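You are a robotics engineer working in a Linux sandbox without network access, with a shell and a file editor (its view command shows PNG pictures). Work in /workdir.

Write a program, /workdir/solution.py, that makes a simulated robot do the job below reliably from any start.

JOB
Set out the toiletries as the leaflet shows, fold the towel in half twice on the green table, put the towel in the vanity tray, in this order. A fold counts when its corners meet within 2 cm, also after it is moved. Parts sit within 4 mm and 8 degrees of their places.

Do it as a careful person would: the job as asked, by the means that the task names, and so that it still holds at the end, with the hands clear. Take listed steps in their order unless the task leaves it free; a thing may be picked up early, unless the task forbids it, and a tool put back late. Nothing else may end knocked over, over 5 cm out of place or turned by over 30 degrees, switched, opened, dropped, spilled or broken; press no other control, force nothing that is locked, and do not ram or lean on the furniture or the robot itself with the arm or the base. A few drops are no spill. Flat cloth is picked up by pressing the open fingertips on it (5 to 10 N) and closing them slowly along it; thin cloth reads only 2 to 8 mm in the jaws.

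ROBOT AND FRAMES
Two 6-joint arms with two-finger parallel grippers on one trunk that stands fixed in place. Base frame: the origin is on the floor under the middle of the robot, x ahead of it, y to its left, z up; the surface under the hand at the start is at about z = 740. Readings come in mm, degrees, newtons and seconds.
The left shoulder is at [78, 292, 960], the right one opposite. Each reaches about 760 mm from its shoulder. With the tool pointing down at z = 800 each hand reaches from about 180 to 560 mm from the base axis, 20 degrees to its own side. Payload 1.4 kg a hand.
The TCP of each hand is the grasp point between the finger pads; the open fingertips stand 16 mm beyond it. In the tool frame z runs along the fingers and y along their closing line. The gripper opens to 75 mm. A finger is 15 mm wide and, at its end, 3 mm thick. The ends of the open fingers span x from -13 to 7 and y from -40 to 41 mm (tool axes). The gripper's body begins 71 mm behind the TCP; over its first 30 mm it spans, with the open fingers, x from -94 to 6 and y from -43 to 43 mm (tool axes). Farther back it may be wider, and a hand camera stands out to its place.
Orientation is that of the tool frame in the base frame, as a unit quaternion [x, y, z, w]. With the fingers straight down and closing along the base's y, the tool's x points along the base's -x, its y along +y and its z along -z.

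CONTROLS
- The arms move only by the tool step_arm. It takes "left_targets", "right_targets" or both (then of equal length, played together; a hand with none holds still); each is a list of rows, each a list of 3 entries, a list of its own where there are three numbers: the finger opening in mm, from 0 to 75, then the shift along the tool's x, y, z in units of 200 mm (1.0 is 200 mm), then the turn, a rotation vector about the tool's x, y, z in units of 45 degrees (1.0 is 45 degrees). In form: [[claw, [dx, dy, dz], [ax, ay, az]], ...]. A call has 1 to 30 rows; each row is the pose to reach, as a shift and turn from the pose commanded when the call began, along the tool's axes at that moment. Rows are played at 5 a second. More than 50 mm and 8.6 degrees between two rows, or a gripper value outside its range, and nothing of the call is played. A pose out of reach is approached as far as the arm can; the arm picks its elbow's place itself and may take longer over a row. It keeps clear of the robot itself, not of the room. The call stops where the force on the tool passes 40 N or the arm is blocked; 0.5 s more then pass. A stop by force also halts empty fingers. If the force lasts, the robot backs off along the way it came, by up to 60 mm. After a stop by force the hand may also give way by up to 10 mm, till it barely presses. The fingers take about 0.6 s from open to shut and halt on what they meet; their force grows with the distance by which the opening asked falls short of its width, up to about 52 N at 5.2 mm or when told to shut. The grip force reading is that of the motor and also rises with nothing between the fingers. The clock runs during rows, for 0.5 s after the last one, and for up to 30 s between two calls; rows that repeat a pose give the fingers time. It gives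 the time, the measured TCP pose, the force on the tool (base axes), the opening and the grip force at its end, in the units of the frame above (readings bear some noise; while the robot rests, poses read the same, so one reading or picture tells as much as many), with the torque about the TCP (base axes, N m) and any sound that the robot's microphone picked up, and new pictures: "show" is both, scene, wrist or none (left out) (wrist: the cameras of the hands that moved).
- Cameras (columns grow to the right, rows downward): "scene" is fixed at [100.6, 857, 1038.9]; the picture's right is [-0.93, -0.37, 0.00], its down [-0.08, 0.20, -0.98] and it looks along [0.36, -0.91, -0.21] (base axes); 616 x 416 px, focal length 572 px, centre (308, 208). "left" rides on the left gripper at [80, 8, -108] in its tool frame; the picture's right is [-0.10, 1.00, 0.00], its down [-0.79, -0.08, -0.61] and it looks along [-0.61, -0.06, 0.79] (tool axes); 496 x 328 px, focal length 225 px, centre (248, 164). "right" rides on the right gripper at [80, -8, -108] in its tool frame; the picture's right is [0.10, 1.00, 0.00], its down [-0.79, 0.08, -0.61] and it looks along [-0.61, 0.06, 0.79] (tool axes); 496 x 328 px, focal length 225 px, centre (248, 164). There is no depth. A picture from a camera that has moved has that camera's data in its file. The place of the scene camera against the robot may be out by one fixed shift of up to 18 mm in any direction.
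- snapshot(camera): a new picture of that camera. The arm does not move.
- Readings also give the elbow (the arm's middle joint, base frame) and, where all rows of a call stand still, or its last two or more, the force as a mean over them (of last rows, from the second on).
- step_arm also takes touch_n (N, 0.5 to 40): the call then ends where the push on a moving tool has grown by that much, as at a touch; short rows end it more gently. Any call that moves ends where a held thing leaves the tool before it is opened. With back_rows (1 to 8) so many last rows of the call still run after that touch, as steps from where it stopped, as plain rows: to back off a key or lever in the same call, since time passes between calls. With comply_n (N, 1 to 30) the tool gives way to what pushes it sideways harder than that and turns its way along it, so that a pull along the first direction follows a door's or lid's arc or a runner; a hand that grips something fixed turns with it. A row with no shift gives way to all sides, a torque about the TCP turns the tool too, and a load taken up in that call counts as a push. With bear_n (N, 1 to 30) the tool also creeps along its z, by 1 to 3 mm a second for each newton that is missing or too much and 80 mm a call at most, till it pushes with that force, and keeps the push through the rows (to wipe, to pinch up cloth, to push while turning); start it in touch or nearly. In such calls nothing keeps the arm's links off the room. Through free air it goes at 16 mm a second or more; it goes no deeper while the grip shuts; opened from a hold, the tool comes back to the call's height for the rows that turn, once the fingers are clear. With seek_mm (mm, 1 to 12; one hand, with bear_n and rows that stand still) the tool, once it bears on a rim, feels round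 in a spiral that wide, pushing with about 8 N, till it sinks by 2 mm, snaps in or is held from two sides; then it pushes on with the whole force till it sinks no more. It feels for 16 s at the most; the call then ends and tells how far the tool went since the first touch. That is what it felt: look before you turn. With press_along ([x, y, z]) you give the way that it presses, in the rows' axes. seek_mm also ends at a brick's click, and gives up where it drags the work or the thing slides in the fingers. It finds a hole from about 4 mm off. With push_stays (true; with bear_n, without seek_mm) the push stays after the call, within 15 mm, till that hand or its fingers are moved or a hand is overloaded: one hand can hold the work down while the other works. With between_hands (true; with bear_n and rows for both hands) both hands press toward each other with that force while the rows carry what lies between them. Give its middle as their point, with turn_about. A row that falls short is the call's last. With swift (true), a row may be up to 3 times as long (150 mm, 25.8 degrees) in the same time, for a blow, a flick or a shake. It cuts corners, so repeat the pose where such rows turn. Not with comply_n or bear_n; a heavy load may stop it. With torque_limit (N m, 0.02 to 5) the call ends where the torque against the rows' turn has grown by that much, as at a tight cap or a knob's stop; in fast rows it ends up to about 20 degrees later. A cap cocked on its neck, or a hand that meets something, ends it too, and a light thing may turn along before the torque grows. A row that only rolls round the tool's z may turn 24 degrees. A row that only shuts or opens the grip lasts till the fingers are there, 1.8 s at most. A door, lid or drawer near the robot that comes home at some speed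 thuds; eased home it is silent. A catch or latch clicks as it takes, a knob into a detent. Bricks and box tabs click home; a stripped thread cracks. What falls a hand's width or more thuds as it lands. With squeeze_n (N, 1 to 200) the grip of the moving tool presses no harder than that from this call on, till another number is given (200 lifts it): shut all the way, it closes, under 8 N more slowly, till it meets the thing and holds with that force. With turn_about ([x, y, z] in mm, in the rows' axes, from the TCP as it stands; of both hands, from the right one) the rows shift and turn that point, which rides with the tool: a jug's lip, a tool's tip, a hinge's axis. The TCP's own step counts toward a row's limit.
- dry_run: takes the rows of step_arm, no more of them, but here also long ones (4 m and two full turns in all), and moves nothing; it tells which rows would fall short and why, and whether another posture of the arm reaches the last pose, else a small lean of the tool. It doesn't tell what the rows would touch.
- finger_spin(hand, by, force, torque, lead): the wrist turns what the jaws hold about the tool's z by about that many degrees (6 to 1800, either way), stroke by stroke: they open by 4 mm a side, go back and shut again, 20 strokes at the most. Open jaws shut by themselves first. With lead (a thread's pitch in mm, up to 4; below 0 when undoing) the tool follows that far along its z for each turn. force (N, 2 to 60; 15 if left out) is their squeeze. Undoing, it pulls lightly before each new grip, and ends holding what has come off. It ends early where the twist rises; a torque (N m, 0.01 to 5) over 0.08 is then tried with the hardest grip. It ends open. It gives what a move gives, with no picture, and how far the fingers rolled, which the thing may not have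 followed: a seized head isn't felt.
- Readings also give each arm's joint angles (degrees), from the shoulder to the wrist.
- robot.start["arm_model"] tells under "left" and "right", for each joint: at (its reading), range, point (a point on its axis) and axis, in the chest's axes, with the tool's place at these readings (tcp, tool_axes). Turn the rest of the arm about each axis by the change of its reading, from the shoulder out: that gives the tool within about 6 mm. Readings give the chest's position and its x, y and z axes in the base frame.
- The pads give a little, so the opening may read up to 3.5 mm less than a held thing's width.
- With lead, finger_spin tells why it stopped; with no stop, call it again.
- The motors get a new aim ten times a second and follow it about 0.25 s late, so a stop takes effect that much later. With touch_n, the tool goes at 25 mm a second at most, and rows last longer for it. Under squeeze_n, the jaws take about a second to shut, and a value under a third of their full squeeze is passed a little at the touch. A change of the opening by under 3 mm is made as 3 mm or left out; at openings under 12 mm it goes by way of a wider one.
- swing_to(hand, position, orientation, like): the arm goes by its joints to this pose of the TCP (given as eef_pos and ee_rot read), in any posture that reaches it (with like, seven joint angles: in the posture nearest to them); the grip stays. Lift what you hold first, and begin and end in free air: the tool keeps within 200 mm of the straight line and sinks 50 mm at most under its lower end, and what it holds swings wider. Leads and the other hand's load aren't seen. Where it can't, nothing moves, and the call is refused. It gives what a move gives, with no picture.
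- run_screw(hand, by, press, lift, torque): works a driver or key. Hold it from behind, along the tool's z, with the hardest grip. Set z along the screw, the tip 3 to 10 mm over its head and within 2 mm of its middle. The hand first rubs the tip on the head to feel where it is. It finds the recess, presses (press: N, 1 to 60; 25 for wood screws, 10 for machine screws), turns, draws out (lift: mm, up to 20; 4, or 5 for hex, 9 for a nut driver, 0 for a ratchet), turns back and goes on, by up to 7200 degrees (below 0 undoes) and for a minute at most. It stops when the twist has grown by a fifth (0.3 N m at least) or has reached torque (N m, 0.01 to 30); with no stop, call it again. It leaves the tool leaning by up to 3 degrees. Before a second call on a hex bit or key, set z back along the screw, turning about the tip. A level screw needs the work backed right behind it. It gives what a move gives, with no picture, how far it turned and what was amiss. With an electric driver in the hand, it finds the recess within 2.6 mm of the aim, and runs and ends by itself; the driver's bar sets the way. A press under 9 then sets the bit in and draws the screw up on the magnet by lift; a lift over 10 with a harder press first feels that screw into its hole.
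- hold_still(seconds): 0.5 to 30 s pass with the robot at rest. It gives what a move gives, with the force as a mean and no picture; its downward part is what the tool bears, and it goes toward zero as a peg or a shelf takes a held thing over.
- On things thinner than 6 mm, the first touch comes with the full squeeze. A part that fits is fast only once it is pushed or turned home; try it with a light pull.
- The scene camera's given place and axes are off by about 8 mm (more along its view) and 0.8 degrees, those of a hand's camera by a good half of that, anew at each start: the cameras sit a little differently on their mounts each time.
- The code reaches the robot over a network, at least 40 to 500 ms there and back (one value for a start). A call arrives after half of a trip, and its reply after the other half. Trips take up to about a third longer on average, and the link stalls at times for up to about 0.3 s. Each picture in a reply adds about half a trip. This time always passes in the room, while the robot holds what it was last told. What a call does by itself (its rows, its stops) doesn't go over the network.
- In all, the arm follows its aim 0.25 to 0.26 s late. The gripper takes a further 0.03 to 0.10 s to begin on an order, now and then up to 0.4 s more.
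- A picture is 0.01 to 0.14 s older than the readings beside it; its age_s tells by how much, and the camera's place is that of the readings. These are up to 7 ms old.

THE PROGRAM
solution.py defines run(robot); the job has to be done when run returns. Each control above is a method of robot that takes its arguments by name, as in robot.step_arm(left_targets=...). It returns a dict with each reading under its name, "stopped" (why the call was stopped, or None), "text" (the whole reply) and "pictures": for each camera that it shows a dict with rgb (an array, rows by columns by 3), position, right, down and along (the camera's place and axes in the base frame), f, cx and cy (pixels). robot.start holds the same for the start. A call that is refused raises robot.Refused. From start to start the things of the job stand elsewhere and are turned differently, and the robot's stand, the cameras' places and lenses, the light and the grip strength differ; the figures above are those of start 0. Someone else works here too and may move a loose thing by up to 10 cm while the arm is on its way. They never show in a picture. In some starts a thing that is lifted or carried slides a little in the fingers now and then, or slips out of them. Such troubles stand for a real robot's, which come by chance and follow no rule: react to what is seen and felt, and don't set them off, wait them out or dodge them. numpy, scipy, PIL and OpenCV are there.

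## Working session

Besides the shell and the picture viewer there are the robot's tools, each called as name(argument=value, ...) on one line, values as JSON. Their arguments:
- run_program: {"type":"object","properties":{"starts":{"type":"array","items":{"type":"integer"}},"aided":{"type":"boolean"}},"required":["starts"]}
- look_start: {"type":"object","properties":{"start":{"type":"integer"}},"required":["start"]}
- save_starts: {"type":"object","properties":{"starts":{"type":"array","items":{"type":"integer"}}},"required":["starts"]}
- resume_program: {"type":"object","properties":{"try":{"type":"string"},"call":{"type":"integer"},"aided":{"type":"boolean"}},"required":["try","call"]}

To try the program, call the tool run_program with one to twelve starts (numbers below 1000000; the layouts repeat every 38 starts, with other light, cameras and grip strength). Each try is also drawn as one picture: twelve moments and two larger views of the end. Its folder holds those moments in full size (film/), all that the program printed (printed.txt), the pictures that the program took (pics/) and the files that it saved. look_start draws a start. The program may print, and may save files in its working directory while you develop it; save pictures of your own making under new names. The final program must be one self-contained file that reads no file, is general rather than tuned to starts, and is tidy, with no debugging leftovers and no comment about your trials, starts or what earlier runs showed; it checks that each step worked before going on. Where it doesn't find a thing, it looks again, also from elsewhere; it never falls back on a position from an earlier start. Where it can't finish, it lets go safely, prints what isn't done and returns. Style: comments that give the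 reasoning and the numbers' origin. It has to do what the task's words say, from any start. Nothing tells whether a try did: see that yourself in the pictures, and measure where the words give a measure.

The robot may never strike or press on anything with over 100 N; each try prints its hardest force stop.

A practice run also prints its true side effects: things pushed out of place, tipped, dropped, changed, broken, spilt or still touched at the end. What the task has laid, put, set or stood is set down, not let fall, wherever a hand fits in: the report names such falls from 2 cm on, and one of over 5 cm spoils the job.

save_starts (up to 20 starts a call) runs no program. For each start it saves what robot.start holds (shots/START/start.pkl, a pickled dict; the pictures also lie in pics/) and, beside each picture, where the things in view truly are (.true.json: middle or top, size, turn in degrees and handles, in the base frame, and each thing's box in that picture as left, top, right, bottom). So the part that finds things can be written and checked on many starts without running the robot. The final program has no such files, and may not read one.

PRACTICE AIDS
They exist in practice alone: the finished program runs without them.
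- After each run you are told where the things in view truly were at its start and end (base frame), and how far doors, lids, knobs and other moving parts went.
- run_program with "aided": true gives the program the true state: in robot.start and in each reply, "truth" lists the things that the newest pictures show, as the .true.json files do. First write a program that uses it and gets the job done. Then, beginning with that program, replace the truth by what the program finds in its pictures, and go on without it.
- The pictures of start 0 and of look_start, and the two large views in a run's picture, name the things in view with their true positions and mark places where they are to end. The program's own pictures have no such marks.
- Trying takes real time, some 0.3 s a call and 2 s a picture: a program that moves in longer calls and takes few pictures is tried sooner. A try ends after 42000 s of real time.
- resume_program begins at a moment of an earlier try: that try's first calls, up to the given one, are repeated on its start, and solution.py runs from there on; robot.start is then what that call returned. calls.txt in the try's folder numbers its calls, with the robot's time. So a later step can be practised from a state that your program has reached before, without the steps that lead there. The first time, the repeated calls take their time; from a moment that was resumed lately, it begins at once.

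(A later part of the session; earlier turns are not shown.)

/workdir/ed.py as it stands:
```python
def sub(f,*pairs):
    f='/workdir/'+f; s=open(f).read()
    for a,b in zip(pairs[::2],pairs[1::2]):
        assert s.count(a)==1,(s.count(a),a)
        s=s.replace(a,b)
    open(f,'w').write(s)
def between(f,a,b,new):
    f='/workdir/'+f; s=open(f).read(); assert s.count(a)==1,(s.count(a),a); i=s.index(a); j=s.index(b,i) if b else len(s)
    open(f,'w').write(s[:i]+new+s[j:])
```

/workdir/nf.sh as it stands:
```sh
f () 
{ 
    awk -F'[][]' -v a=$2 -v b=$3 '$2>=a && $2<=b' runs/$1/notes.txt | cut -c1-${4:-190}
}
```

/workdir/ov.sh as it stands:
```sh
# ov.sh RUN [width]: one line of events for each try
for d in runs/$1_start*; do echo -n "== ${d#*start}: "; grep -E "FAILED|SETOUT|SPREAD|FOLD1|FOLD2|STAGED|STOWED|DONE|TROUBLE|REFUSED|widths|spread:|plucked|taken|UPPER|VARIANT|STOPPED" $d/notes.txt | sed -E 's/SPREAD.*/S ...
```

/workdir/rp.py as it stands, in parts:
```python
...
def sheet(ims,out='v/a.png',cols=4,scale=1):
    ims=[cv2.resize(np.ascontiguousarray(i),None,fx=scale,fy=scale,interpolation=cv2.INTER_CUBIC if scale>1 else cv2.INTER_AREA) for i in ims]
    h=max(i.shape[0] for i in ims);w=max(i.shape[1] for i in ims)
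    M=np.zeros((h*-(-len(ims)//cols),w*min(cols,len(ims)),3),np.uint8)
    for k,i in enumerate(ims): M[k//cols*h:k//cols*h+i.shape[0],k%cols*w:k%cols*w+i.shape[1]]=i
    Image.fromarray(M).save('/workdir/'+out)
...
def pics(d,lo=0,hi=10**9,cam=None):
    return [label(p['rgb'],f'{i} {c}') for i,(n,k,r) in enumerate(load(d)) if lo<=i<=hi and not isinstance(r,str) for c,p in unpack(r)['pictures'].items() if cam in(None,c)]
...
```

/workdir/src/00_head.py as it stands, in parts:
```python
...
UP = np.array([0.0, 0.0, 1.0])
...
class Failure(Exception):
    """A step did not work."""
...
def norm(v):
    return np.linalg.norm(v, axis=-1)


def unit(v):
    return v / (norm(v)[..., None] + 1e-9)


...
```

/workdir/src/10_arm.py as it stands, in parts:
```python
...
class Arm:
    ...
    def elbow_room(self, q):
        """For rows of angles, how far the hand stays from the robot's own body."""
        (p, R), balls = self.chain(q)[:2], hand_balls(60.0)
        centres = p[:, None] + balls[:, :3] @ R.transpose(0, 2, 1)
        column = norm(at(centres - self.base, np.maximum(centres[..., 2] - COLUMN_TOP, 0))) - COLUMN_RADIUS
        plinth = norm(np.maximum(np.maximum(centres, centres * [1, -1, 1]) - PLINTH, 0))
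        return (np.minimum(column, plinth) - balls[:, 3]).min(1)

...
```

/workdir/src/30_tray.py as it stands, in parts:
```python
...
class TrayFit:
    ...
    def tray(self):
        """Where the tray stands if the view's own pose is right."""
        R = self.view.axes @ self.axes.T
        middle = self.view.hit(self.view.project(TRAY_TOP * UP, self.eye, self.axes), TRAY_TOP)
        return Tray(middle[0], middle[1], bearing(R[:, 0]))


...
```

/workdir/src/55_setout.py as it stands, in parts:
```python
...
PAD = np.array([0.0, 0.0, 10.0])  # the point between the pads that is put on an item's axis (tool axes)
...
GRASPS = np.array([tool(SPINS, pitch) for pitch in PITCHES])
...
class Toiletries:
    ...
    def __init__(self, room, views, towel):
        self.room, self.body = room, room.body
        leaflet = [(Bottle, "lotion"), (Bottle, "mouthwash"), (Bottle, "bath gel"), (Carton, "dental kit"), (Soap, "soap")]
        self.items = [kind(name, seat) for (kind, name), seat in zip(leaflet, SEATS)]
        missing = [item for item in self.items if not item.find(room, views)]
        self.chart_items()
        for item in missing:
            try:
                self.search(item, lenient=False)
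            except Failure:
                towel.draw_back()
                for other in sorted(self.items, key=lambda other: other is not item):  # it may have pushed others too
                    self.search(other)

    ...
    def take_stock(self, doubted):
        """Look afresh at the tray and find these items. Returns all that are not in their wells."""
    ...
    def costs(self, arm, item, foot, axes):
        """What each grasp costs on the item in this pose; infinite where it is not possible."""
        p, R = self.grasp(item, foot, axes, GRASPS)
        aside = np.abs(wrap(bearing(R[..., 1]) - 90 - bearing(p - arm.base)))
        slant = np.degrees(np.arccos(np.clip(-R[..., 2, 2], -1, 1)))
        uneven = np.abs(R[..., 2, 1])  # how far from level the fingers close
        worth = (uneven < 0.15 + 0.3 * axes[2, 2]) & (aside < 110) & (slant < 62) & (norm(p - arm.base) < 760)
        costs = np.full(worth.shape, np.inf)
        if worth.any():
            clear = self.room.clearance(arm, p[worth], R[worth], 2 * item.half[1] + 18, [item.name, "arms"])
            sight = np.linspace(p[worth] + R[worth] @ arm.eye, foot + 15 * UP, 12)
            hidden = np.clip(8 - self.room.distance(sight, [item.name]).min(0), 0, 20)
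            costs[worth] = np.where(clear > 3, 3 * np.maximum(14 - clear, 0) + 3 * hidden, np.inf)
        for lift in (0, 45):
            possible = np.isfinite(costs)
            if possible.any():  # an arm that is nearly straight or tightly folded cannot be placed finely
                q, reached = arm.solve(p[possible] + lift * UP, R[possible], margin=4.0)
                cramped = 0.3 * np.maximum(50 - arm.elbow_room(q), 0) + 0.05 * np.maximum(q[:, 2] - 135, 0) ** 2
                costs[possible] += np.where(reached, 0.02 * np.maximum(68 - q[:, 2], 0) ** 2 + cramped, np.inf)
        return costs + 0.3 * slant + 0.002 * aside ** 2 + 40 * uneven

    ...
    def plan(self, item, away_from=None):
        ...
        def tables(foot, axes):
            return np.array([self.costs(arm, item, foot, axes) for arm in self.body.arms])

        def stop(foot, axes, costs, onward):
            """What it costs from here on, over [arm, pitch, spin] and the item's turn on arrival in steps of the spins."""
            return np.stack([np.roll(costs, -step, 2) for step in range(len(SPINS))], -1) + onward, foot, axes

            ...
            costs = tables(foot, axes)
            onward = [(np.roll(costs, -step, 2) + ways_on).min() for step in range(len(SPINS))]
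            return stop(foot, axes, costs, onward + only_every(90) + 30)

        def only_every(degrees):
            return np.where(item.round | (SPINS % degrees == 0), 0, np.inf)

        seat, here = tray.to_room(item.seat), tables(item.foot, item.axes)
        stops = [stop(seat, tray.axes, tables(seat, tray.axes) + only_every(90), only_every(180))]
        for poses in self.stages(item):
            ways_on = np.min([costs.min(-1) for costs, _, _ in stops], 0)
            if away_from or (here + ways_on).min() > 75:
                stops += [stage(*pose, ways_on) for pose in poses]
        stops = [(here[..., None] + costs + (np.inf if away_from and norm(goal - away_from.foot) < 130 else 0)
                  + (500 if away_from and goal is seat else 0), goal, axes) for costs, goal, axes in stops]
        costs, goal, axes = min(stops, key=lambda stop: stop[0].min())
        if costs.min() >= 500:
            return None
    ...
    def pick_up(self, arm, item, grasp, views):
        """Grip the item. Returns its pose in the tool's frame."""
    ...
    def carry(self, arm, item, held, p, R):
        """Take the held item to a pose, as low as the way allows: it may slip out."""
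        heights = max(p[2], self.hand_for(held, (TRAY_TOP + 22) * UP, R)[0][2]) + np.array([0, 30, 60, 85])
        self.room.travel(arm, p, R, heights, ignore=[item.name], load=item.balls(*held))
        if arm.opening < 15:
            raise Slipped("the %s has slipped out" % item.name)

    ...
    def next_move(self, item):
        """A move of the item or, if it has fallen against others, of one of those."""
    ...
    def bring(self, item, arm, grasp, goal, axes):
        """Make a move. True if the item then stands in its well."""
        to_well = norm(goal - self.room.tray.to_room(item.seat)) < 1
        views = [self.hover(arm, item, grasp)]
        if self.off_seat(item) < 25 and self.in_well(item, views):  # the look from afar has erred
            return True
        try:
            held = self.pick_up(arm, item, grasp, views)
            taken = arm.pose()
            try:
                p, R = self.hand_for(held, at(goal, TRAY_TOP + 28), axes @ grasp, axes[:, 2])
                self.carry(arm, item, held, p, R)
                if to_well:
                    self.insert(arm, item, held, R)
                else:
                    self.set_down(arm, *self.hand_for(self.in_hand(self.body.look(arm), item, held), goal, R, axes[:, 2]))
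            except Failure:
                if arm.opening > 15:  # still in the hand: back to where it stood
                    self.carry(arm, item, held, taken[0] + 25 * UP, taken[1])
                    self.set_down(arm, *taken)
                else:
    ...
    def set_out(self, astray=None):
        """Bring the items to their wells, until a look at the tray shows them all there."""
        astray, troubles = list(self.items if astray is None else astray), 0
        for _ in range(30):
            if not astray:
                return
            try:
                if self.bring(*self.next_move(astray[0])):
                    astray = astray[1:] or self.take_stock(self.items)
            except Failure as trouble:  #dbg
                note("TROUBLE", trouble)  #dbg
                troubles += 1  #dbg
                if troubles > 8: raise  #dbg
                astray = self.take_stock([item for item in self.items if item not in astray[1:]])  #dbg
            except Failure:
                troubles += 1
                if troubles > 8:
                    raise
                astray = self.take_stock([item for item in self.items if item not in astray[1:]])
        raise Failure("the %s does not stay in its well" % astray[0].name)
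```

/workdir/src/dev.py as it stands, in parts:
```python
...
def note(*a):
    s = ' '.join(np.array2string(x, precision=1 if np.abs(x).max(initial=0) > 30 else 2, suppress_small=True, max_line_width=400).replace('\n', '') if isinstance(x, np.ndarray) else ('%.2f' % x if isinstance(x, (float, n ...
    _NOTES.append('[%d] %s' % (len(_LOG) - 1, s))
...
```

run_program(starts=[123,126,127,128,129,130,131,132,134,136,137,138], aided=true)

```text
start 123: the program ran to its end; ended at 706 s after 460 calls; force stops 0; side effects: none; picture: runs/046_start123/film.png
truly, at the start (base frame, mm): lotion bottle middle [239.0, -109.0, 779.0], turned 94.0 degrees; mouthwash bottle middle [379.0, 67.0, 779.0], turned 176.0 degrees; bath gel bottle middle [258.0, 101.0, 779.0], turned -32.0 degrees; dental kit middle [236.0, -182.0, 785.0], turned 63.0 degrees; wrapped soap middle [343.0, -515.0, 750.0], turned -89.0 degrees; towel middle [398.0, 163.0, 763.0], its own corners [[398.0, 198.0, 743.0], [476.0, 95.0, 743.0], [415.0, 68.0, 784.0], [299.0, 239.0, 743.0]], 28% lying open; green table top [530.0, 70.0, 740.0], turned -90.0 degrees; vanity tray top [420.0, -191.0, 746.0], turned -90.0 degrees; vanity tray middle [420.0, -225.0, 752.0], turned -90.0 degrees
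truly, at the end (base frame, mm): lotion bottle middle [529.0, -328.0, 787.0], turned 66.0 degrees; mouthwash bottle middle [481.0, -328.0, 787.0], turned 134.0 degrees; bath gel bottle middle [431.0, -329.0, 787.0], turned -86.0 degrees; dental kit middle [379.0, -329.0, 793.0], turned 90.0 degrees; wrapped soap middle [321.0, -328.0, 768.0], turned -86.0 degrees; towel middle [386.0, -193.0, 759.0], its own corners [[323.0, -103.0, 752.0], [328.0, -98.0, 773.0], [325.0, -92.0, 769.0], [328.0, -94.0, 762.0]], 26% lying open; green table top [530.0, 70.0, 740.0], turned -90.0 degrees; vanity tray top [420.0, -191.0, 746.0], turned -90.0 degrees; vanity tray middle [420.0, -225.0, 752.0], turned -90.0 degrees

start 126: the program ran to its end; ended at 752 s after 481 calls; force stops 0; side effects: none; picture: runs/046_start126/film.png
truly, at the start (base frame, mm): lotion bottle middle [290.0, 30.0, 779.0], turned -125.0 degrees; mouthwash bottle middle [487.0, 19.0, 779.0], turned 154.0 degrees; bath gel bottle middle [298.0, -378.0, 779.0], turned -109.0 degrees; dental kit middle [380.0, -458.0, 785.0], turned -127.0 degrees; wrapped soap middle [368.0, -540.0, 750.0], turned -67.0 degrees; towel middle [415.0, 198.0, 761.0], its own corners [[430.0, 236.0, 743.0], [464.0, 119.0, 744.0], [377.0, 79.0, 743.0], [354.0, 315.0, 743.0]], 31% lying open; green table top [580.0, 20.0, 740.0], turned -90.0 degrees; vanity tray top [470.0, -241.0, 746.0], turned -90.0 degrees; vanity tray middle [470.0, -275.0, 752.0], turned -90.0 degrees
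truly, at the end (base frame, mm): lotion bottle middle [579.0, -379.0, 787.0], turned 162.0 degrees; mouthwash bottle middle [531.0, -377.0, 787.0], turned 104.0 degrees; bath gel bottle middle [481.0, -379.0, 787.0], turned -93.0 degrees; dental kit middle [429.0, -377.0, 793.0], turned -90.0 degrees; wrapped soap middle [371.0, -379.0, 768.0], turned -62.0 degrees; towel middle [439.0, -235.0, 760.0], its own corners [[381.0, -138.0, 770.0], [379.0, -151.0, 783.0], [386.0, -139.0, 784.0], [386.0, -138.0, 776.0]], 25% lying open; green table top [580.0, 20.0, 740.0], turned -90.0 degrees; vanity tray top [470.0, -241.0, 746.0], turned -90.0 degrees; vanity tray middle [470.0, -275.0, 752.0], turned -90.0 degrees

start 127: the program ran to its end; ended at 1823 s after 1427 calls; force stops 0; side effects: none; picture: runs/046_start127/film.png
truly, at the start (base frame, mm): lotion bottle middle [270.0, 115.0, 779.0], turned -143.0 degrees; mouthwash bottle middle [284.0, -80.0, 779.0], turned -58.0 degrees; bath gel bottle middle [272.0, -160.0, 779.0], turned 47.0 degrees; dental kit middle [286.0, -343.0, 785.0], turned 84.0 degrees; wrapped soap middle [260.0, -235.0, 750.0], turned -89.0 degrees; towel middle [490.0, 289.0, 761.0], its own corners [[498.0, 322.0, 743.0], [557.0, 204.0, 743.0], [498.0, 183.0, 768.0], [399.0, 400.0, 743.0]], 30% lying open; green table top [580.0, 170.0, 740.0], turned -90.0 degrees; vanity tray top [470.0, -91.0, 746.0], turned -90.0 degrees; vanity tray middle [470.0, -125.0, 752.0], turned -90.0 degrees
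truly, at the end (base frame, mm): lotion bottle middle [583.0, -228.0, 787.0], turned 162.0 degrees; mouthwash bottle middle [533.0, -230.0, 787.0], turned -115.0 degrees; bath gel bottle middle [483.0, -231.0, 787.0], turned 6.0 degrees; dental kit middle [433.0, -231.0, 793.0], turned 90.0 degrees; wrapped soap middle [261.0, -248.0, 750.0], turned -92.0 degrees; towel middle [490.0, 289.0, 761.0], its own corners [[498.0, 322.0, 743.0], [557.0, 204.0, 743.0], [498.0, 183.0, 768.0], [399.0, 400.0, 743.0]], 30% lying open; vanity tray top [471.0, -93.0, 746.0], turned -90.0 degrees; vanity tray middle [471.0, -127.0, 752.0], turned -90.0 degrees
Stopped, since the soap does not go into its well. Not done: set out the toiletries; fold the towel twice and put it in the tray.

start 128: the program ran to its end; ended at 1830 s after 1061 calls; force stops 0; side effects: none; picture: runs/046_start128/film.png
truly, at the start (base frame, mm): lotion bottle middle [405.0, 69.0, 779.0], turned -114.0 degrees; mouthwash bottle middle [339.0, -371.0, 779.0], turned -129.0 degrees; bath gel bottle middle [312.0, -265.0, 779.0], turned 114.0 degrees; dental kit middle [335.0, -155.0, 785.0], turned -96.0 degrees; wrapped soap middle [453.0, -19.0, 750.0], turned 155.0 degrees; towel middle [496.0, 232.0, 763.0], its own corners [[497.0, 270.0, 743.0], [568.0, 167.0, 744.0], [500.0, 126.0, 768.0], [399.0, 317.0, 743.0]], 28% lying open; green table top [630.0, 70.0, 740.0], turned -90.0 degrees; vanity tray top [520.0, -191.0, 746.0], turned -90.0 degrees; vanity tray middle [520.0, -225.0, 752.0], turned -90.0 degrees
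truly, at the end (base frame, mm): lotion bottle middle [630.0, -328.0, 787.0], turned -154.0 degrees; mouthwash bottle middle [581.0, -328.0, 787.0], turned -93.0 degrees; bath gel bottle middle [531.0, -329.0, 787.0], turned 82.0 degrees; dental kit middle [480.0, -329.0, 793.0], turned -90.0 degrees; wrapped soap middle [419.0, -329.0, 768.0], turned 116.0 degrees; towel middle [475.0, -190.0, 759.0], its own corners [[410.0, -102.0, 749.0], [408.0, -99.0, 767.0], [401.0, -95.0, 759.0], [413.0, -95.0, 757.0]], 26% lying open; green table top [630.0, 70.0, 740.0], turned -90.0 degrees; vanity tray top [520.0, -191.0, 746.0], turned -90.0 degrees; vanity tray middle [520.0, -225.0, 752.0], turned -90.0 degrees

start 129: the program ran to its end; ended at 809 s after 462 calls; force stops 0; side effects: none; picture: runs/046_start129/film.png
truly, at the start (base frame, mm): lotion bottle middle [565.0, 114.0, 779.0], turned 4.0 degrees; mouthwash bottle middle [372.0, -79.0, 779.0], turned -161.0 degrees; bath gel bottle middle [460.0, -393.0, 779.0], turned -28.0 degrees; dental kit middle [347.0, -332.0, 785.0], turned -27.0 degrees; wrapped soap middle [381.0, -211.0, 750.0], turned -54.0 degrees; towel middle [590.0, 283.0, 762.0], its own corners [[591.0, 318.0, 743.0], [655.0, 212.0, 744.0], [584.0, 178.0, 767.0], [499.0, 371.0, 743.0]], 27% lying open; vanity tray top [570.0, -141.0, 746.0], turned -90.0 degrees; vanity tray middle [570.0, -175.0, 752.0], turned -90.0 degrees
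truly, at the end (base frame, mm): lotion bottle middle [681.0, -279.0, 787.0], turned -38.0 degrees; mouthwash bottle middle [631.0, -279.0, 787.0], turned 169.0 degrees; bath gel bottle middle [579.0, -278.0, 787.0], turned -15.0 degrees; dental kit middle [530.0, -279.0, 793.0], turned -89.0 degrees; wrapped soap middle [471.0, -279.0, 768.0], turned -66.0 degrees; towel middle [522.0, -144.0, 759.0], its own corners [[452.0, -53.0, 749.0], [449.0, -61.0, 767.0], [454.0, -51.0, 761.0], [454.0, -52.0, 755.0]], 26% lying open; green table top [680.0, 120.0, 740.0], turned -90.0 degrees; vanity tray top [570.0, -141.0, 746.0], turned -90.0 degrees; vanity tray middle [570.0, -175.0, 752.0], turned -90.0 degrees

start 130: the program ran to its end; ended at 779 s after 468 calls; force stops 0; side effects: none; picture: runs/046_start130/film.png
truly, at the start (base frame, mm): lotion bottle middle [335.0, 105.0, 779.0], turned 105.0 degrees; mouthwash bottle middle [391.0, 128.0, 779.0], turned -112.0 degrees; bath gel bottle middle [267.0, -137.0, 779.0], turned -45.0 degrees; dental kit middle [266.0, -340.0, 785.0], turned 44.0 degrees; wrapped soap middle [391.0, -355.0, 750.0], turned -179.0 degrees; towel middle [445.0, 325.0, 762.0], its own corners [[455.0, 360.0, 743.0], [507.0, 245.0, 744.0], [432.0, 222.0, 775.0], [371.0, 429.0, 743.0]], 28% lying open; green table top [580.0, 120.0, 740.0], turned -90.0 degrees; vanity tray top [470.0, -141.0, 746.0], turned -90.0 degrees; vanity tray middle [470.0, -175.0, 752.0], turned -90.0 degrees
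truly, at the end (base frame, mm): lotion bottle middle [581.0, -279.0, 787.0], turned 45.0 degrees; mouthwash bottle middle [529.0, -279.0, 787.0], turned -171.0 degrees; bath gel bottle middle [481.0, -279.0, 787.0], turned -86.0 degrees; dental kit middle [429.0, -279.0, 793.0], turned 90.0 degrees; wrapped soap middle [371.0, -279.0, 768.0], turned -114.0 degrees; towel middle [426.0, -141.0, 759.0], its own corners [[357.0, -54.0, 751.0], [356.0, -53.0, 768.0], [357.0, -44.0, 764.0], [361.0, -48.0, 756.0]], 26% lying open; green table top [580.0, 120.0, 740.0], turned -90.0 degrees; vanity tray top [470.0, -141.0, 746.0], turned -90.0 degrees; vanity tray middle [470.0, -175.0, 752.0], turned -90.0 degrees

start 131: the program ran to its end; ended at 1524 s after 878 calls; force stops 0; side effects: none; picture: runs/046_start131/film.png
truly, at the start (base frame, mm): lotion bottle middle [343.0, 144.0, 779.0], turned -38.0 degrees; mouthwash bottle middle [360.0, -269.0, 779.0], turned 141.0 degrees; bath gel bottle middle [286.0, 198.0, 779.0], turned 143.0 degrees; dental kit middle [213.0, -78.0, 785.0], turned -50.0 degrees; wrapped soap middle [214.0, -268.0, 750.0], turned 136.0 degrees; towel middle [309.0, 397.0, 760.0], its own corners [[325.0, 437.0, 743.0], [358.0, 317.0, 744.0], [266.0, 276.0, 743.0], [247.0, 525.0, 743.0]], 32% lying open; green table top [530.0, 220.0, 740.0], turned -90.0 degrees; vanity tray top [420.0, -41.0, 746.0], turned -90.0 degrees; vanity tray middle [420.0, -75.0, 752.0], turned -90.0 degrees; leaflet middle [702.0, 84.0, 873.0], turned -97.0 degrees
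truly, at the end (base frame, mm): lotion bottle middle [529.0, -178.0, 787.0], turned -88.0 degrees; mouthwash bottle middle [481.0, -177.0, 787.0], turned 142.0 degrees; bath gel bottle middle [431.0, -178.0, 787.0], turned 87.0 degrees; dental kit middle [379.0, -179.0, 793.0], turned -90.0 degrees; wrapped soap middle [320.0, -178.0, 768.0], turned -72.0 degrees; towel middle [377.0, -38.0, 759.0], its own corners [[309.0, 51.0, 752.0], [309.0, 49.0, 771.0], [308.0, 56.0, 767.0], [310.0, 54.0, 760.0]], 25% lying open; green table top [530.0, 220.0, 740.0], turned -90.0 degrees; vanity tray top [420.0, -41.0, 746.0], turned -90.0 degrees; vanity tray middle [420.0, -75.0, 752.0], turned -90.0 degrees

start 132: the program ran to its end; ended at 945 s after 595 calls; force stops 0; side effects: none; picture: runs/046_start132/film.png
truly, at the start (base frame, mm): lotion bottle middle [430.0, 13.0, 779.0], turned 128.0 degrees; mouthwash bottle middle [344.0, -117.0, 779.0], turned 152.0 degrees; bath gel bottle middle [405.0, -411.0, 779.0], turned -161.0 degrees; dental kit middle [360.0, -515.0, 785.0], turned 126.0 degrees; wrapped soap middle [334.0, -284.0, 750.0], turned 35.0 degrees; towel middle [524.0, 188.0, 762.0], its own corners [[514.0, 224.0, 743.0], [621.0, 156.0, 743.0], [572.0, 96.0, 769.0], [410.0, 230.0, 743.0]], 28% lying open; green table top [630.0, 70.0, 740.0], turned -90.0 degrees; vanity tray top [520.0, -191.0, 746.0], turned -90.0 degrees; vanity tray middle [520.0, -225.0, 752.0], turned -90.0 degrees
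truly, at the end (base frame, mm): lotion bottle middle [630.0, -328.0, 787.0], turned 93.0 degrees; mouthwash bottle middle [581.0, -327.0, 787.0], turned 126.0 degrees; bath gel bottle middle [530.0, -327.0, 787.0], turned -141.0 degrees; dental kit middle [480.0, -329.0, 793.0], turned -89.0 degrees; wrapped soap middle [421.0, -329.0, 768.0], turned 50.0 degrees; towel middle [476.0, -191.0, 759.0], its own corners [[406.0, -99.0, 749.0], [406.0, -107.0, 771.0], [409.0, -96.0, 761.0], [411.0, -99.0, 755.0]], 26% lying open; green table top [630.0, 70.0, 740.0], turned -90.0 degrees; vanity tray top [520.0, -191.0, 746.0], turned -90.0 degrees; vanity tray middle [520.0, -225.0, 752.0], turned -90.0 degrees

start 134: the program ran to its end; ended at 749 s after 485 calls; force stops 0; side effects: none; picture: runs/046_start134/film.png
truly, at the start (base frame, mm): lotion bottle middle [345.0, -52.0, 779.0], turned -56.0 degrees; mouthwash bottle middle [310.0, -337.0, 779.0], turned -49.0 degrees; bath gel bottle middle [333.0, -175.0, 779.0], turned 53.0 degrees; dental kit middle [319.0, -260.0, 785.0], turned 114.0 degrees; wrapped soap middle [366.0, -526.0, 750.0], turned -54.0 degrees; towel middle [447.0, 196.0, 763.0], its own corners [[444.0, 230.0, 743.0], [530.0, 156.0, 743.0], [480.0, 97.0, 760.0], [348.0, 262.0, 743.0]], 28% lying open; green table top [630.0, 20.0, 740.0], turned -90.0 degrees; vanity tray top [520.0, -241.0, 746.0], turned -90.0 degrees; vanity tray middle [520.0, -275.0, 752.0], turned -90.0 degrees
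truly, at the end (base frame, mm): lotion bottle middle [629.0, -378.0, 787.0], turned -111.0 degrees; mouthwash bottle middle [581.0, -378.0, 787.0], turned -6.0 degrees; bath gel bottle middle [531.0, -379.0, 787.0], turned 23.0 degrees; dental kit middle [480.0, -379.0, 793.0], turned 90.0 degrees; wrapped soap middle [420.0, -378.0, 768.0], turned -12.0 degrees; towel middle [476.0, -239.0, 759.0], its own corners [[406.0, -153.0, 749.0], [405.0, -150.0, 770.0], [403.0, -144.0, 766.0], [410.0, -147.0, 759.0]], 26% lying open; green table top [630.0, 20.0, 740.0], turned -90.0 degrees; vanity tray top [520.0, -241.0, 746.0], turned -90.0 degrees; vanity tray middle [520.0, -275.0, 752.0], turned -90.0 degrees

start 136: the program ran to its end; ended at 1203 s after 614 calls; force stops 0; side effects: none; picture: runs/046_start136/film.png
truly, at the start (base frame, mm): lotion bottle middle [378.0, -177.0, 779.0], turned 95.0 degrees; mouthwash bottle middle [452.0, 44.0, 779.0], turned 46.0 degrees; bath gel bottle middle [420.0, -435.0, 779.0], turned -170.0 degrees; dental kit middle [345.0, 7.0, 785.0], turned 165.0 degrees; wrapped soap middle [372.0, -329.0, 750.0], turned -96.0 degrees; towel middle [472.0, 293.0, 761.0], its own corners [[464.0, 331.0, 743.0], [558.0, 251.0, 744.0], [507.0, 189.0, 768.0], [365.0, 355.0, 743.0]], 29% lying open; green table top [680.0, 120.0, 740.0], turned -90.0 degrees; vanity tray top [570.0, -141.0, 746.0], turned -90.0 degrees; vanity tray middle [570.0, -175.0, 752.0], turned -90.0 degrees
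truly, at the end (base frame, mm): lotion bottle middle [680.0, -279.0, 787.0], turned 26.0 degrees; mouthwash bottle middle [629.0, -278.0, 787.0], turned -4.0 degrees; bath gel bottle middle [581.0, -279.0, 787.0], turned -146.0 degrees; dental kit middle [530.0, -279.0, 793.0], turned 90.0 degrees; wrapped soap middle [470.0, -279.0, 768.0], turned -90.0 degrees; towel middle [523.0, -146.0, 759.0], its own corners [[457.0, -52.0, 749.0], [456.0, -61.0, 770.0], [462.0, -47.0, 760.0], [458.0, -53.0, 755.0]], 25% lying open; green table top [680.0, 120.0, 740.0], turned -90.0 degrees; vanity tray top [570.0, -141.0, 746.0], turned -90.0 degrees; vanity tray middle [570.0, -175.0, 752.0], turned -90.0 degrees

start 137: the program ran to its end; ended at 770 s after 453 calls; force stops 0; side effects: none; picture: runs/046_start137/film.png
truly, at the start (base frame, mm): lotion bottle middle [308.0, 37.0, 779.0], turned 128.0 degrees; mouthwash bottle middle [266.0, -391.0, 779.0], turned 173.0 degrees; bath gel bottle middle [288.0, -279.0, 779.0], turned 34.0 degrees; dental kit middle [292.0, -184.0, 785.0], turned 89.0 degrees; wrapped soap middle [342.0, -373.0, 750.0], turned -21.0 degrees; towel middle [373.0, 190.0, 763.0], its own corners [[360.0, 222.0, 743.0], [464.0, 166.0, 744.0], [421.0, 100.0, 769.0], [254.0, 226.0, 743.0]], 28% lying open; green table top [580.0, 120.0, 740.0], turned -90.0 degrees; vanity tray top [470.0, -141.0, 746.0], turned -90.0 degrees; vanity tray middle [470.0, -175.0, 752.0], turned -90.0 degrees
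truly, at the end (base frame, mm): lotion bottle middle [579.0, -279.0, 787.0], turned 78.0 degrees; mouthwash bottle middle [529.0, -278.0, 787.0], turned -129.0 degrees; bath gel bottle middle [479.0, -279.0, 787.0], turned 22.0 degrees; dental kit middle [430.0, -279.0, 793.0], turned 90.0 degrees; wrapped soap middle [371.0, -277.0, 768.0], turned 10.0 degrees; towel middle [434.0, -138.0, 759.0], its own corners [[371.0, -44.0, 760.0], [380.0, -45.0, 778.0], [380.0, -39.0, 775.0], [375.0, -42.0, 767.0]], 26% lying open; green table top [580.0, 120.0, 740.0], turned -90.0 degrees; vanity tray top [470.0, -141.0, 746.0], turned -90.0 degrees; vanity tray middle [470.0, -175.0, 752.0], turned -90.0 degrees

start 138: the program ran to its end; ended at 781 s after 503 calls; force stops 0; side effects: none; picture: runs/046_start138/film.png
truly, at the start (base frame, mm): lotion bottle middle [374.0, 115.0, 779.0], turned -24.0 degrees; mouthwash bottle middle [302.0, 210.0, 779.0], turned 65.0 degrees; bath gel bottle middle [290.0, -28.0, 779.0], turned -127.0 degrees; dental kit middle [269.0, -82.0, 785.0], turned 88.0 degrees; wrapped soap middle [295.0, -299.0, 750.0], turned -167.0 degrees; towel middle [425.0, 376.0, 762.0], its own corners [[419.0, 413.0, 743.0], [514.0, 333.0, 744.0], [456.0, 277.0, 770.0], [317.0, 436.0, 743.0]], 29% lying open; green table top [580.0, 220.0, 740.0], turned -90.0 degrees; vanity tray top [470.0, -41.0, 746.0], turned -90.0 degrees; vanity tray middle [470.0, -75.0, 752.0], turned -90.0 degrees
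truly, at the end (base frame, mm): lotion bottle middle [581.0, -179.0, 787.0], turned -60.0 degrees; mouthwash bottle middle [531.0, -179.0, 787.0], turned 13.0 degrees; bath gel bottle middle [481.0, -178.0, 787.0], turned -161.0 degrees; dental kit middle [431.0, -178.0, 793.0], turned 91.0 degrees; wrapped soap middle [371.0, -179.0, 768.0], turned -111.0 degrees; towel middle [429.0, -43.0, 759.0], its own corners [[362.0, 50.0, 749.0], [361.0, 42.0, 768.0], [364.0, 56.0, 765.0], [361.0, 50.0, 756.0]], 25% lying open; green table top [580.0, 220.0, 740.0], turned -90.0 degrees; vanity tray top [470.0, -41.0, 746.0], turned -90.0 degrees; vanity tray middle [470.0, -75.0, 752.0], turned -90.0 degrees
```

```bash
cd /workdir; bash ov.sh 046 800; python3 an8.py 046
```

```text
== 123: [219] SETOUT [311] SPREAD [339] FOLD1 [11, 14] [352] widths [143.6 142.4] [376] FOLD2 [11] [426] STAGED 11 [453] STOWED 11 [460] DONE 
== 126: [239] SETOUT [332] SPREAD [360] FOLD1 [4, 11] [373] widths [139.4 141.3] [397] FOLD2 [14] [447] STAGED 13 [474] STOWED 14 [481] DONE 
== 127: [331] TROUBLE the soap does not go into its well [475] TROUBLE the soap does not go into its well [613] TROUBLE the soap does not go into its well [744] TROUBLE the soap does not go into its well [876] TROUBLE the soap does not go into its well [1014] TROUBLE the soap does not go into its well [1150] TROUBLE the soap does not go into its well [1289] TROUBLE the soap does not go into its well [1425] TROUBLE the soap does not go into its well 
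== 128: [202] STOPPED (right hand): the held thing left the tool [206] TROUBLE (right hand): the held thing left the tool [292] SETOUT [370] SPREAD [395] FAILED 0 the towel is not in the fingers [396] STOPPED (left hand): the held thing left the tool [497] spread: the towel is not in the fingers [597] plucked [799] taken [896] SPREAD [924] FOLD1 [5, 25] [947] widths [141.7 149.9] [971] FOLD2 [13] [1027] STAGED 13 [1053] STOWED 12 [1061] DONE 
== 129: [242] SETOUT [314] SPREAD [342] FOLD1 [8, 10] [355] widths [146. 143.4] [379] FOLD2 [14] [428] STAGED 13 [455] STOWED 11 [462] DONE 
== 130: [219] SETOUT [320] SPREAD [348] FOLD1 [6, 14] [361] widths [142.6 143. ] [385] FOLD2 [14] [435] STAGED 13 [461] STOWED 10 [468] DONE 
== 131: [177] TROUBLE the soap cannot be brought to its well [228] SETOUT [454] taken [455] STOPPED (right hand): the held thing left the tool [457] spread: (right hand): the held thing left the tool [615] taken [700] taken [701] spread: the towel is not in the fingers [731] SPREAD [759] FOLD1 [5, 13] [772] widths [141.5 142.6] [796] FOLD2 [9] [845] STAGED 9 [871] STOWED 7 [878] DONE 
== 132: [166] STOPPED (right hand): the held thing left the tool [176] TROUBLE (right hand): the held thing left the tool [203] TROUBLE the dental kit was not gripped [309] SETOUT [440] SPREAD [468] FOLD1 [8, 10] [481] widths [145.5 144.1] [505] FOLD2 [11] [563] STAGED 10 [588] STOWED 11 [595] DONE 
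== 134: [215] SETOUT [337] SPREAD [365] FOLD1 [7, 15] [378] widths [142.6 144. ] [402] FOLD2 [12] [452] STAGED 11 [478] STOWED 9 [485] DONE 
== 136: [216] SETOUT [430] STOPPED (right hand): the held thing left the tool [433] taken [466] SPREAD [494] FOLD1 [4, 12] [507] widths [140.6 140.7] [531] FOLD2 [13] [580] STAGED 13 [607] STOWED 15 [614] DONE 
== 137: [227] SETOUT [304] SPREAD [333] FOLD1 [6, 14] [346] widths [141. 142.5] [370] FOLD2 [7] [419] STAGED 8 [446] STOWED 10 [453] DONE 
== 138: [230] SETOUT [333] SPREAD [344] FAILED 0 the towel is not in the fingers [360] SPREAD [388] FOLD1 [7, 10] [398] widths [139.5 143.1] [422] FOLD2 [14] [470] STAGED 14 [496] STOWED 14 [503] DONE 
046_start123 [ 3 10 -5 12] [ 3 10 -4 11  5  5] 11 [ 5  9  2 11  5  5] 11
046_start126 [ 3  4  1 11] [ 3  5  1  6 -4 -7] 13 [  5   0   5  -1  -1 -13] 14
046_start128 [  3   4 -15  20] [  1   5 -12   5  -2   3] 13 [ 3  7 -9  7 -2  3] 12
046_start129 [ 4  7  0 10] [ 5  5  4  8 -1 -5] 13 [ 2  1  2  2 -3 -8] 11
046_start130 [ 2  5  1 14] [ 3  5 -2 14 -3  4] 14 [ 4  6  0 10 -1  1] 10
046_start131 [ 2  5 -1 13] [ 1  5 -2  9 -1  3] 9 [ 1  3 -1  5  0 -2] 7
046_start132 [ 7  4  1 10] [ 6  3  2  8  3 -3] 11 [ 5  0  3  3  0 -8] 11
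046_start134 [ 4  6 -5 13] [ 3  6 -6 11 -2  4] 12 [ 4  6 -3  9 -1  3] 9
046_start136 [ 1  4 -2 12] [ 2  3  1  8 -3 -4] 12 [ 1 -1  5  5 -1 -9] 15
046_start137 [ 0  7  0 14] [ 2  4  4  6  5 -1] 7 [4 2 9 6 9 0] 10
046_start138 [-2  7 -1 10] [ 0  5  2 14 -2  1] 14 [-1  0  2  6 -1 -8] 14
[ 2.5  5.7 -2.4 12.6  2.6  5.1 -1.1  9.1 -0.5  0.  12.1  3.   3.   1.4  5.7  0.4 -3.3 11.5]
[2.2 1.8 4.5 2.7 1.7 1.8 4.6 2.9 3.1 4.  2.1 1.9 3.3 4.5 3.4 3.3 5.8 2.3]
```

```bash
cd /workdir && source nf.sh; f 046_start127 0 30 170 | head -12;  f 046_start127 180 250 150 | grep -v -E "lower|nudge" | cut -c1-130; f 046_start127 331 385 150 | grep -v -E "lower|nudge|at well" | cut -c1-130; python3 -c "
from rp import *
ims=pics('046_start127',195,240,'right')
sheet([i[:230,100:400] for i in ims[:8]],cols=4,scale=1)"
```

```text
[15] cal view right [ 26.6  11.5 110.5  64.7 103.  -75.9] 116 66 True
[18] cal view right [ 25.7  -4.   52.3  78.5 113.2 -74.2] 135 63 True
[21] cal view right [ 34.8  47.3  60.1  66.1 124.8 -38.1] 180 64 True
[24] cal view right [ 1.  36.2 77.1 77.5 75.  18.7] 184 64 True
[27] cal view right [ 17.5  10.8 105.9  49.5  94.   24.7] 168 64 True
[30] cal view right [ 47.3  16.3 104.1  37.9 109.   73.3] 121 43 True
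    if self.bring(*self.next_move(astray[0])):
[183] rest dental kit 0.60 [0.63 0.89] [ 278.4 -345.6  740. ] off truth [-0.5 -1.8 -0.   0.7  0. ]
[187]   near score 0.65
[189] gripped dental kit 0.67 33.50 34.00 hand off [-0.6   0.39  1.59] item [ 0.49  0.47 -0.94]
[193] in hand [0.58 0.58 0.58 0.48 0.51 0.33 0.42] [-0.81 -0.19  0.05] [0.46 0.05] 
[193]   mouth 74 3 True [-2.36  0.12 -0.43]
[196]   mouth 74 3 True [-2.36  0.12 -0.43]
[196]   mouth 68 4 True [-1.52  0.51 -0.39]
[196] in hand [0.62 0.62 0.61 0.54 0.53 0.38 0.55] [-0.22  0.03 -0.11] [0.17 0.08] 
[196]   off truth [ 1.5  0.3 -1.1  0.4  1. ]
[198]   try [1. 0.] J3 87
[207] at well dental kit 0.55 [0.59 0.89] [ 0.76 -0.18 -0.3 ] truth [ 1.   0.  -0.  -0.3 -0. ]
[207] plan soap left pitch 45.00 yaws -104.25 -45.00 cost 37.58 direct 
[213] rest soap 0.55 [0.57 0.91] [ 248.1 -240.6  740.3] off truth [-4.1 -4.6  0.3  0.   0. ]
[217]   near score 0.48
[219] gripped soap 0.55 43.90 46.00 hand off [ 3.6  -1.36  1.17] item [1.36 5.53 3.75]
[223] in hand [0.53 0.53 0.53 0.53 0.31 0.46 0.48] [ 0.26 -0.01 -0.3 ] [0.14 0.54] 
[223]   mouth 49 8 True [-0.27  0.49  2.2 ]
[226]   mouth 49 8 True [-0.27  0.49  2.2 ]
[226]   mouth 44 3 True [-0.89  0.07  2.16]
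[226] in hand [0.54 0.54 0.54 0.54 0.37 0.43 0.46] [-0.18 -0.02 -0.11] [0.02 0.36] 
[226]   off truth [-2.3  0.5  1.1  0.   1. ]
[232]   try [1. 0.] J3 69
[238] in hand [0.52 0.52 0.51 0.51 0.28 0.5  0.44] [-0.31  0.21  0.28] [-0.49  0.1 ] 
[238]   off truth [-1.2 -0.2  2.6  0.   1. ]
[241]   try [1.5 0. ] J3 68
[247] in hand [0.53 0.53 0.52 0.53 0.31 0.44 0.42] [-0.89  0.15  0.11] [-0.51  0.65] 
[247]   off truth [-2.7  0.7  3.5  0.   1. ]
[331] TROUBLE the soap does not go into its well
[341] tray [np.int64(63), np.int64(60), np.int64(82), np.int64(86)] [1.22 2.42 1.39 0.46]
[341]    leaning 0.15 [ 3.23 10.23 -7.17] [-0.03  0.17  0.99]
[347] find soap 0.61 [0.63 0.95] [ 248.9 -238.2  742.6] [-0.   -0.04  1.  ] [0.61 0.24 0.24 0.21]
[347] rest soap 0.61 [0.62 0.95] [ 249.2 -238.9  740.2] off truth [-3.1 -0.9  0.2  0.   0. ]
[347] plan soap left pitch 45.00 yaws -104.28 -45.00 cost 38.84 direct 
[352] rest soap 0.55 [0.57 0.91] [ 248.6 -242.8  740.4] off truth [-3.7 -4.8  0.4  0.   0. ]
[356]   near score 0.49
[358] gripped soap 0.55 43.70 46.00 hand off [ 1.82 -0.97  0.69] item [0.96 5.75 3.64]
[362] in hand [0.52 0.52 0.52 0.52 0.33 0.4  0.39] [-0.71  0.35  0.17] [0.   0.32] 
[362]   mouth 55 6 True [0.42 0.52 1.92]
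[365]   mouth 55 6 True [0.42 0.52 1.92]
[365]   mouth 49 4 True [0.27 0.43 2.17]
[365] in hand [0.54 0.54 0.54 0.52 0.36 0.4  0.47] [-0.14  0.4   0.06] [-0.13  0.03] 
[365]   off truth [-3.4  2.   1.7  0.   1. ]
[371]   try [1. 0.] J3 69
[376] in hand [0.54 0.53 0.54 0.53 0.29 0.4  0.42] [-0.45  0.03  0.07] [ 0.23 -0.02] 
[376]   off truth [-4.   1.7  3.8  0.   1. ]
[382]   try [1. 0.] J3 69
```

View /workdir/v/a.png

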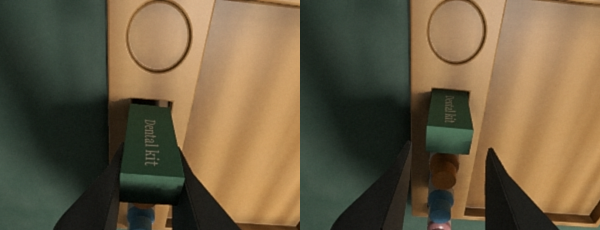

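```bash
cd /workdir && source nf.sh; f 046_start127 226 262 150 | grep -E "lower|try" | cut -c1-60 | tr '\n' ' '; echo; grep -h "plan soap" runs/04[3456]*/notes.txt | awk '{print $4,$6}' | sort | uniq -c | tr '\n' ';'; python3 -c "
from rp import *
ims=pics('046_start127',213,262,'left')
sheet([i[:230,100:400] for i in ims[:8]],cols=4,scale=1)"; grep -n -A12 "class Soap" src/50_items.py; grep -n "SEATS =" -B6 -A3 src/30_tray.py
```

```text
[232]   try [1. 0.] J3 69 [233]     lower [-0.67  1.27  5.41] [234]     lower [-0.86  1.43  4.86] [235]     lower [-0.79  1.49  5.05] [241]   try [1.5 0. ] J3 68 [242]     lower [ 0.38 -0.9   6.45] [243]     lower [ 0.35 -0.74  6.09] [244]     lower [ 0.41 -0.83  6.28] [253]   try [1. 0.] J3 67 [254]     lower [ 0.2  -0.62  6.67] [255]     lower [ 0.33 -0.95  6.68] [256]     lower [ 0.73 -0.96  6.51] 
     12 left 45.00;      2 right -20.00;     11 right 10.00;     30 right 15.00;      2 right 20.00;      6 right 45.00;146:class Soap(Item):
147-    half, hold = np.array([23.0, 23.0, 10.0]), 15.0
148-    leeway = 3.5  # its well is shallow, so it may rest on the rim close by
149-    rings = [(1, 23), (19, 23), (20.3, 12.3)]  # foot, top, label
150-    walls = [(0, 20, 23)]
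151-    coloured = at(17.5 * heading(np.arange(0, 360, 36)), 20)
152-
153-
154-class Carton(Item):
155-    half, hold = np.array([11.0, 17.0, 45.0]), 58.0
156-    round, yaws, falls = False, [0, 45, 90, 135], [[0, 90, 0], [90, 0, 0]]
157-    coloured = grid([-6, 6], [-12, 12], [50, 85]).reshape(-1, 3)
158-
6-TRAY_TOP = TABLE_Z + 24
7-TRAY_FLOOR = TABLE_Z + 6
8-BAY_MIDDLE, BAY_HALF = np.array([0.0, 34.0]), np.array([130.0, 100.0])
9-WELL_Y = -104.0
10-ROUND_WELLS = [(110.0, 16.4), (60.0, 16.4), (10.0, 16.4), (-100.0, 24.6)]  # x, radius
11-SQUARE_WELL_X, SQUARE_WELL_HALF = -40.0, np.array([12.3, 18.3])
12:SEATS = np.array([[x, WELL_Y, TRAY_TOP - depth] for x, depth in ((110, 16), (60, 16), (10, 16), (-40, 16), (-100, 6))])
13-BEVEL = 0.7  # rims are rounded, so their dark side shows this much wider
14-
15-
```

View /workdir/v/a.png

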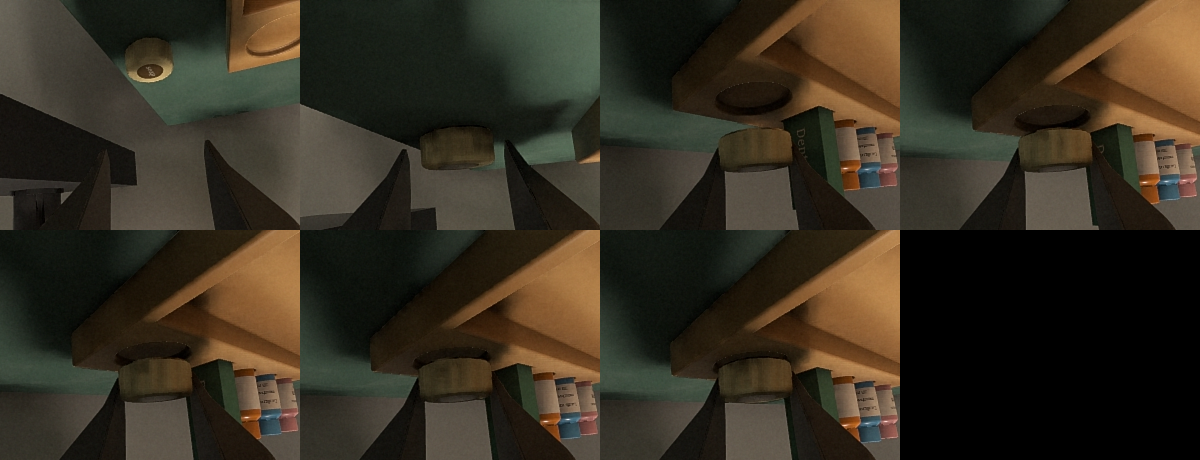

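```bash
cd /workdir && python3 - <<'EOF'
from ed import *
S='src/55_setout.py'
sub(S,"an arm that is nearly straight or tightly folded cannot be placed finely","an arm that is nearly straight cannot be placed finely",
"cramped = 0.3 * np.maximum(50 - arm.elbow_room(q), 0) + 0.05 * np.maximum(q[:, 2] - 135, 0) ** 2","cramped = 0.3 * np.maximum(50 - arm.elbow_room(q), 0)",
'''        self.items = [kind(name, seat)''','''        self.attempt, self.failed = None, []  # arm, place and the hand's axes there
        self.items = [kind(name, seat)''',
'''        return costs + 0.3 * slant''','''        for other, place, tried in self.failed:  # next time, have the hand turned otherwise, by up to 60 degrees
            costs += 30 * np.maximum((R * tried).sum((-1, -2)) - 2, 0) * (other is arm and norm(place - foot) < 15)
        return costs + 0.3 * slant''',
'''        stops = [stop(seat, tray.axes, tables(seat, tray.axes) + only_every(90), only_every(180))]
''','''        # The camera cannot aim at a well that it sees edge on.
        sight = np.degrees(np.arcsin(unit(GRASPS @ (self.body.left.eye - PAD) + item.hold * UP)[..., 2]))
        at_well = tables(seat, tray.axes) + 6 * np.maximum(28 - sight, 0)
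        stops = [stop(seat, tray.axes, at_well + only_every(90), only_every(180))]
''',
'''        try:
            held = self.pick_up(arm, item, grasp, views)
''','''        try:
            self.attempt = arm, item.foot, item.axes @ grasp
            held = self.pick_up(arm, item, grasp, views)
''',
'''                self.carry(arm, item, held, p, R)
                if to_well:''','''                self.attempt = arm, goal, R
                self.carry(arm, item, held, p, R)
                if to_well:''')
between(S,"            try:\n                if self.bring(","        raise Failure(\"the %s does not stay",'''            try:
                self.attempt = None
                if self.bring(*self.next_move(astray[0])):
                    astray = astray[1:] or self.take_stock(self.items)
            except Failure as trouble:
                note("TROUBLE", trouble)  #dbg
                if self.attempt and not isinstance(trouble, Slipped):
                    self.failed.append(self.attempt)
                troubles += 1
                if troubles > 10:
                    raise
                astray = self.take_stock([item for item in self.items if item not in astray[1:]])
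''')
EOF
source nf.sh; f 046_start126 447 474 170 | grep -v shot; f 046_start129 428 455 170 | grep -v shot; grep -h -E "plan soap|TROUBLE" runs/045_start34/notes.txt;  python3 -c "
from rp import *
ims=[pics('046_start126',462,474,'right')[0],pics('046_start137',434,446,'right')[0],pics('046_start129',443,455,'right')[0]]+[pics(d,cam='scene')[-1][100:330,100:500] for d in ('046_start126','046_start137','046_start129')]
sheet([i[:230,:450] for i in ims],cols=3,scale=1)"
```

```text
[447] packet [-38. 309. 740.] 90.00 [201.6 141.4]
[447] STAGED mid [-37. 311.] axis 89 -179 size 196 138 top 773.00 z0 2 [[-6,4,22],[6,-1,12],[5,-3,5]] D 13
[456]   pinch right [-8.1   1.62 -2.16] gap 8.80 [-4.1 -4.2  6. ] pitch 0 felt 0.29
[457] pinched mid [-37. 308.] axis 89 -179 size 188 130 top 780.00 z0 2 [[-11,1,23],[6,-2,12],[4,-3,6]] D 17
[458]   led right [ 5.03  1.24 -4.29] [0 0 0] gap 8.20
[460] laid mid [-31.  42.] axis 85 177 size 177 133 top 799.00 z0 30 [[-13,1,12],[-1,-5,13],[0,-5,5]] D 14
[473] packet [-29.   39.9 740. ] 87.00 [202.5 139.7]
[474] STOWED mid [-31.  40.] axis 84 177 size 191 135 top 784.00 z0 29 [[-13,1,13],[-1,-5,14],[0,-5,6]] D 14
[428] packet [-42.7 308.  740. ] 90.00 [203.1 141.6]
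[428] STAGED mid [-44. 306.] axis 89 -178 size 197 135 top 774.00 z0 2 [[-4,1,18],[8,-5,11],[5,-5,6]] D 13
[436]   pinch right [-4.13 -3.11  5.43] gap 8.30 [-4.2 -4.6  7.5] pitch 30 felt 4.24
[437] pinched mid [-42. 302.] axis 91 179 size 186 127 top 789.00 z0 2 [[-7,0,18],[7,-5,12],[5,-5,6]] D 14
[438]   led right [ 6.18  0.37 -2.34] [ 0 30  0] gap 7.90
[440] laid mid [-48.  34.] axis 93 -177 size 171 132 top 807.00 z0 8 [[-8,3,18],[2,-2,12],[2,-2,6]] D 11
[454] packet [-46.8  33.1 740. ] 94.50 [203.  147.5]
[455] STOWED mid [-48.  31.] axis 93 -176 size 193 133 top 785.00 z0 8 [[-8,3,18],[2,-2,12],[1,-2,6]] D 11
[286] plan soap right pitch 45.00 yaws 27.21 0.00 cost 29.47 direct 
[329] TROUBLE the soap is not where it was put
```

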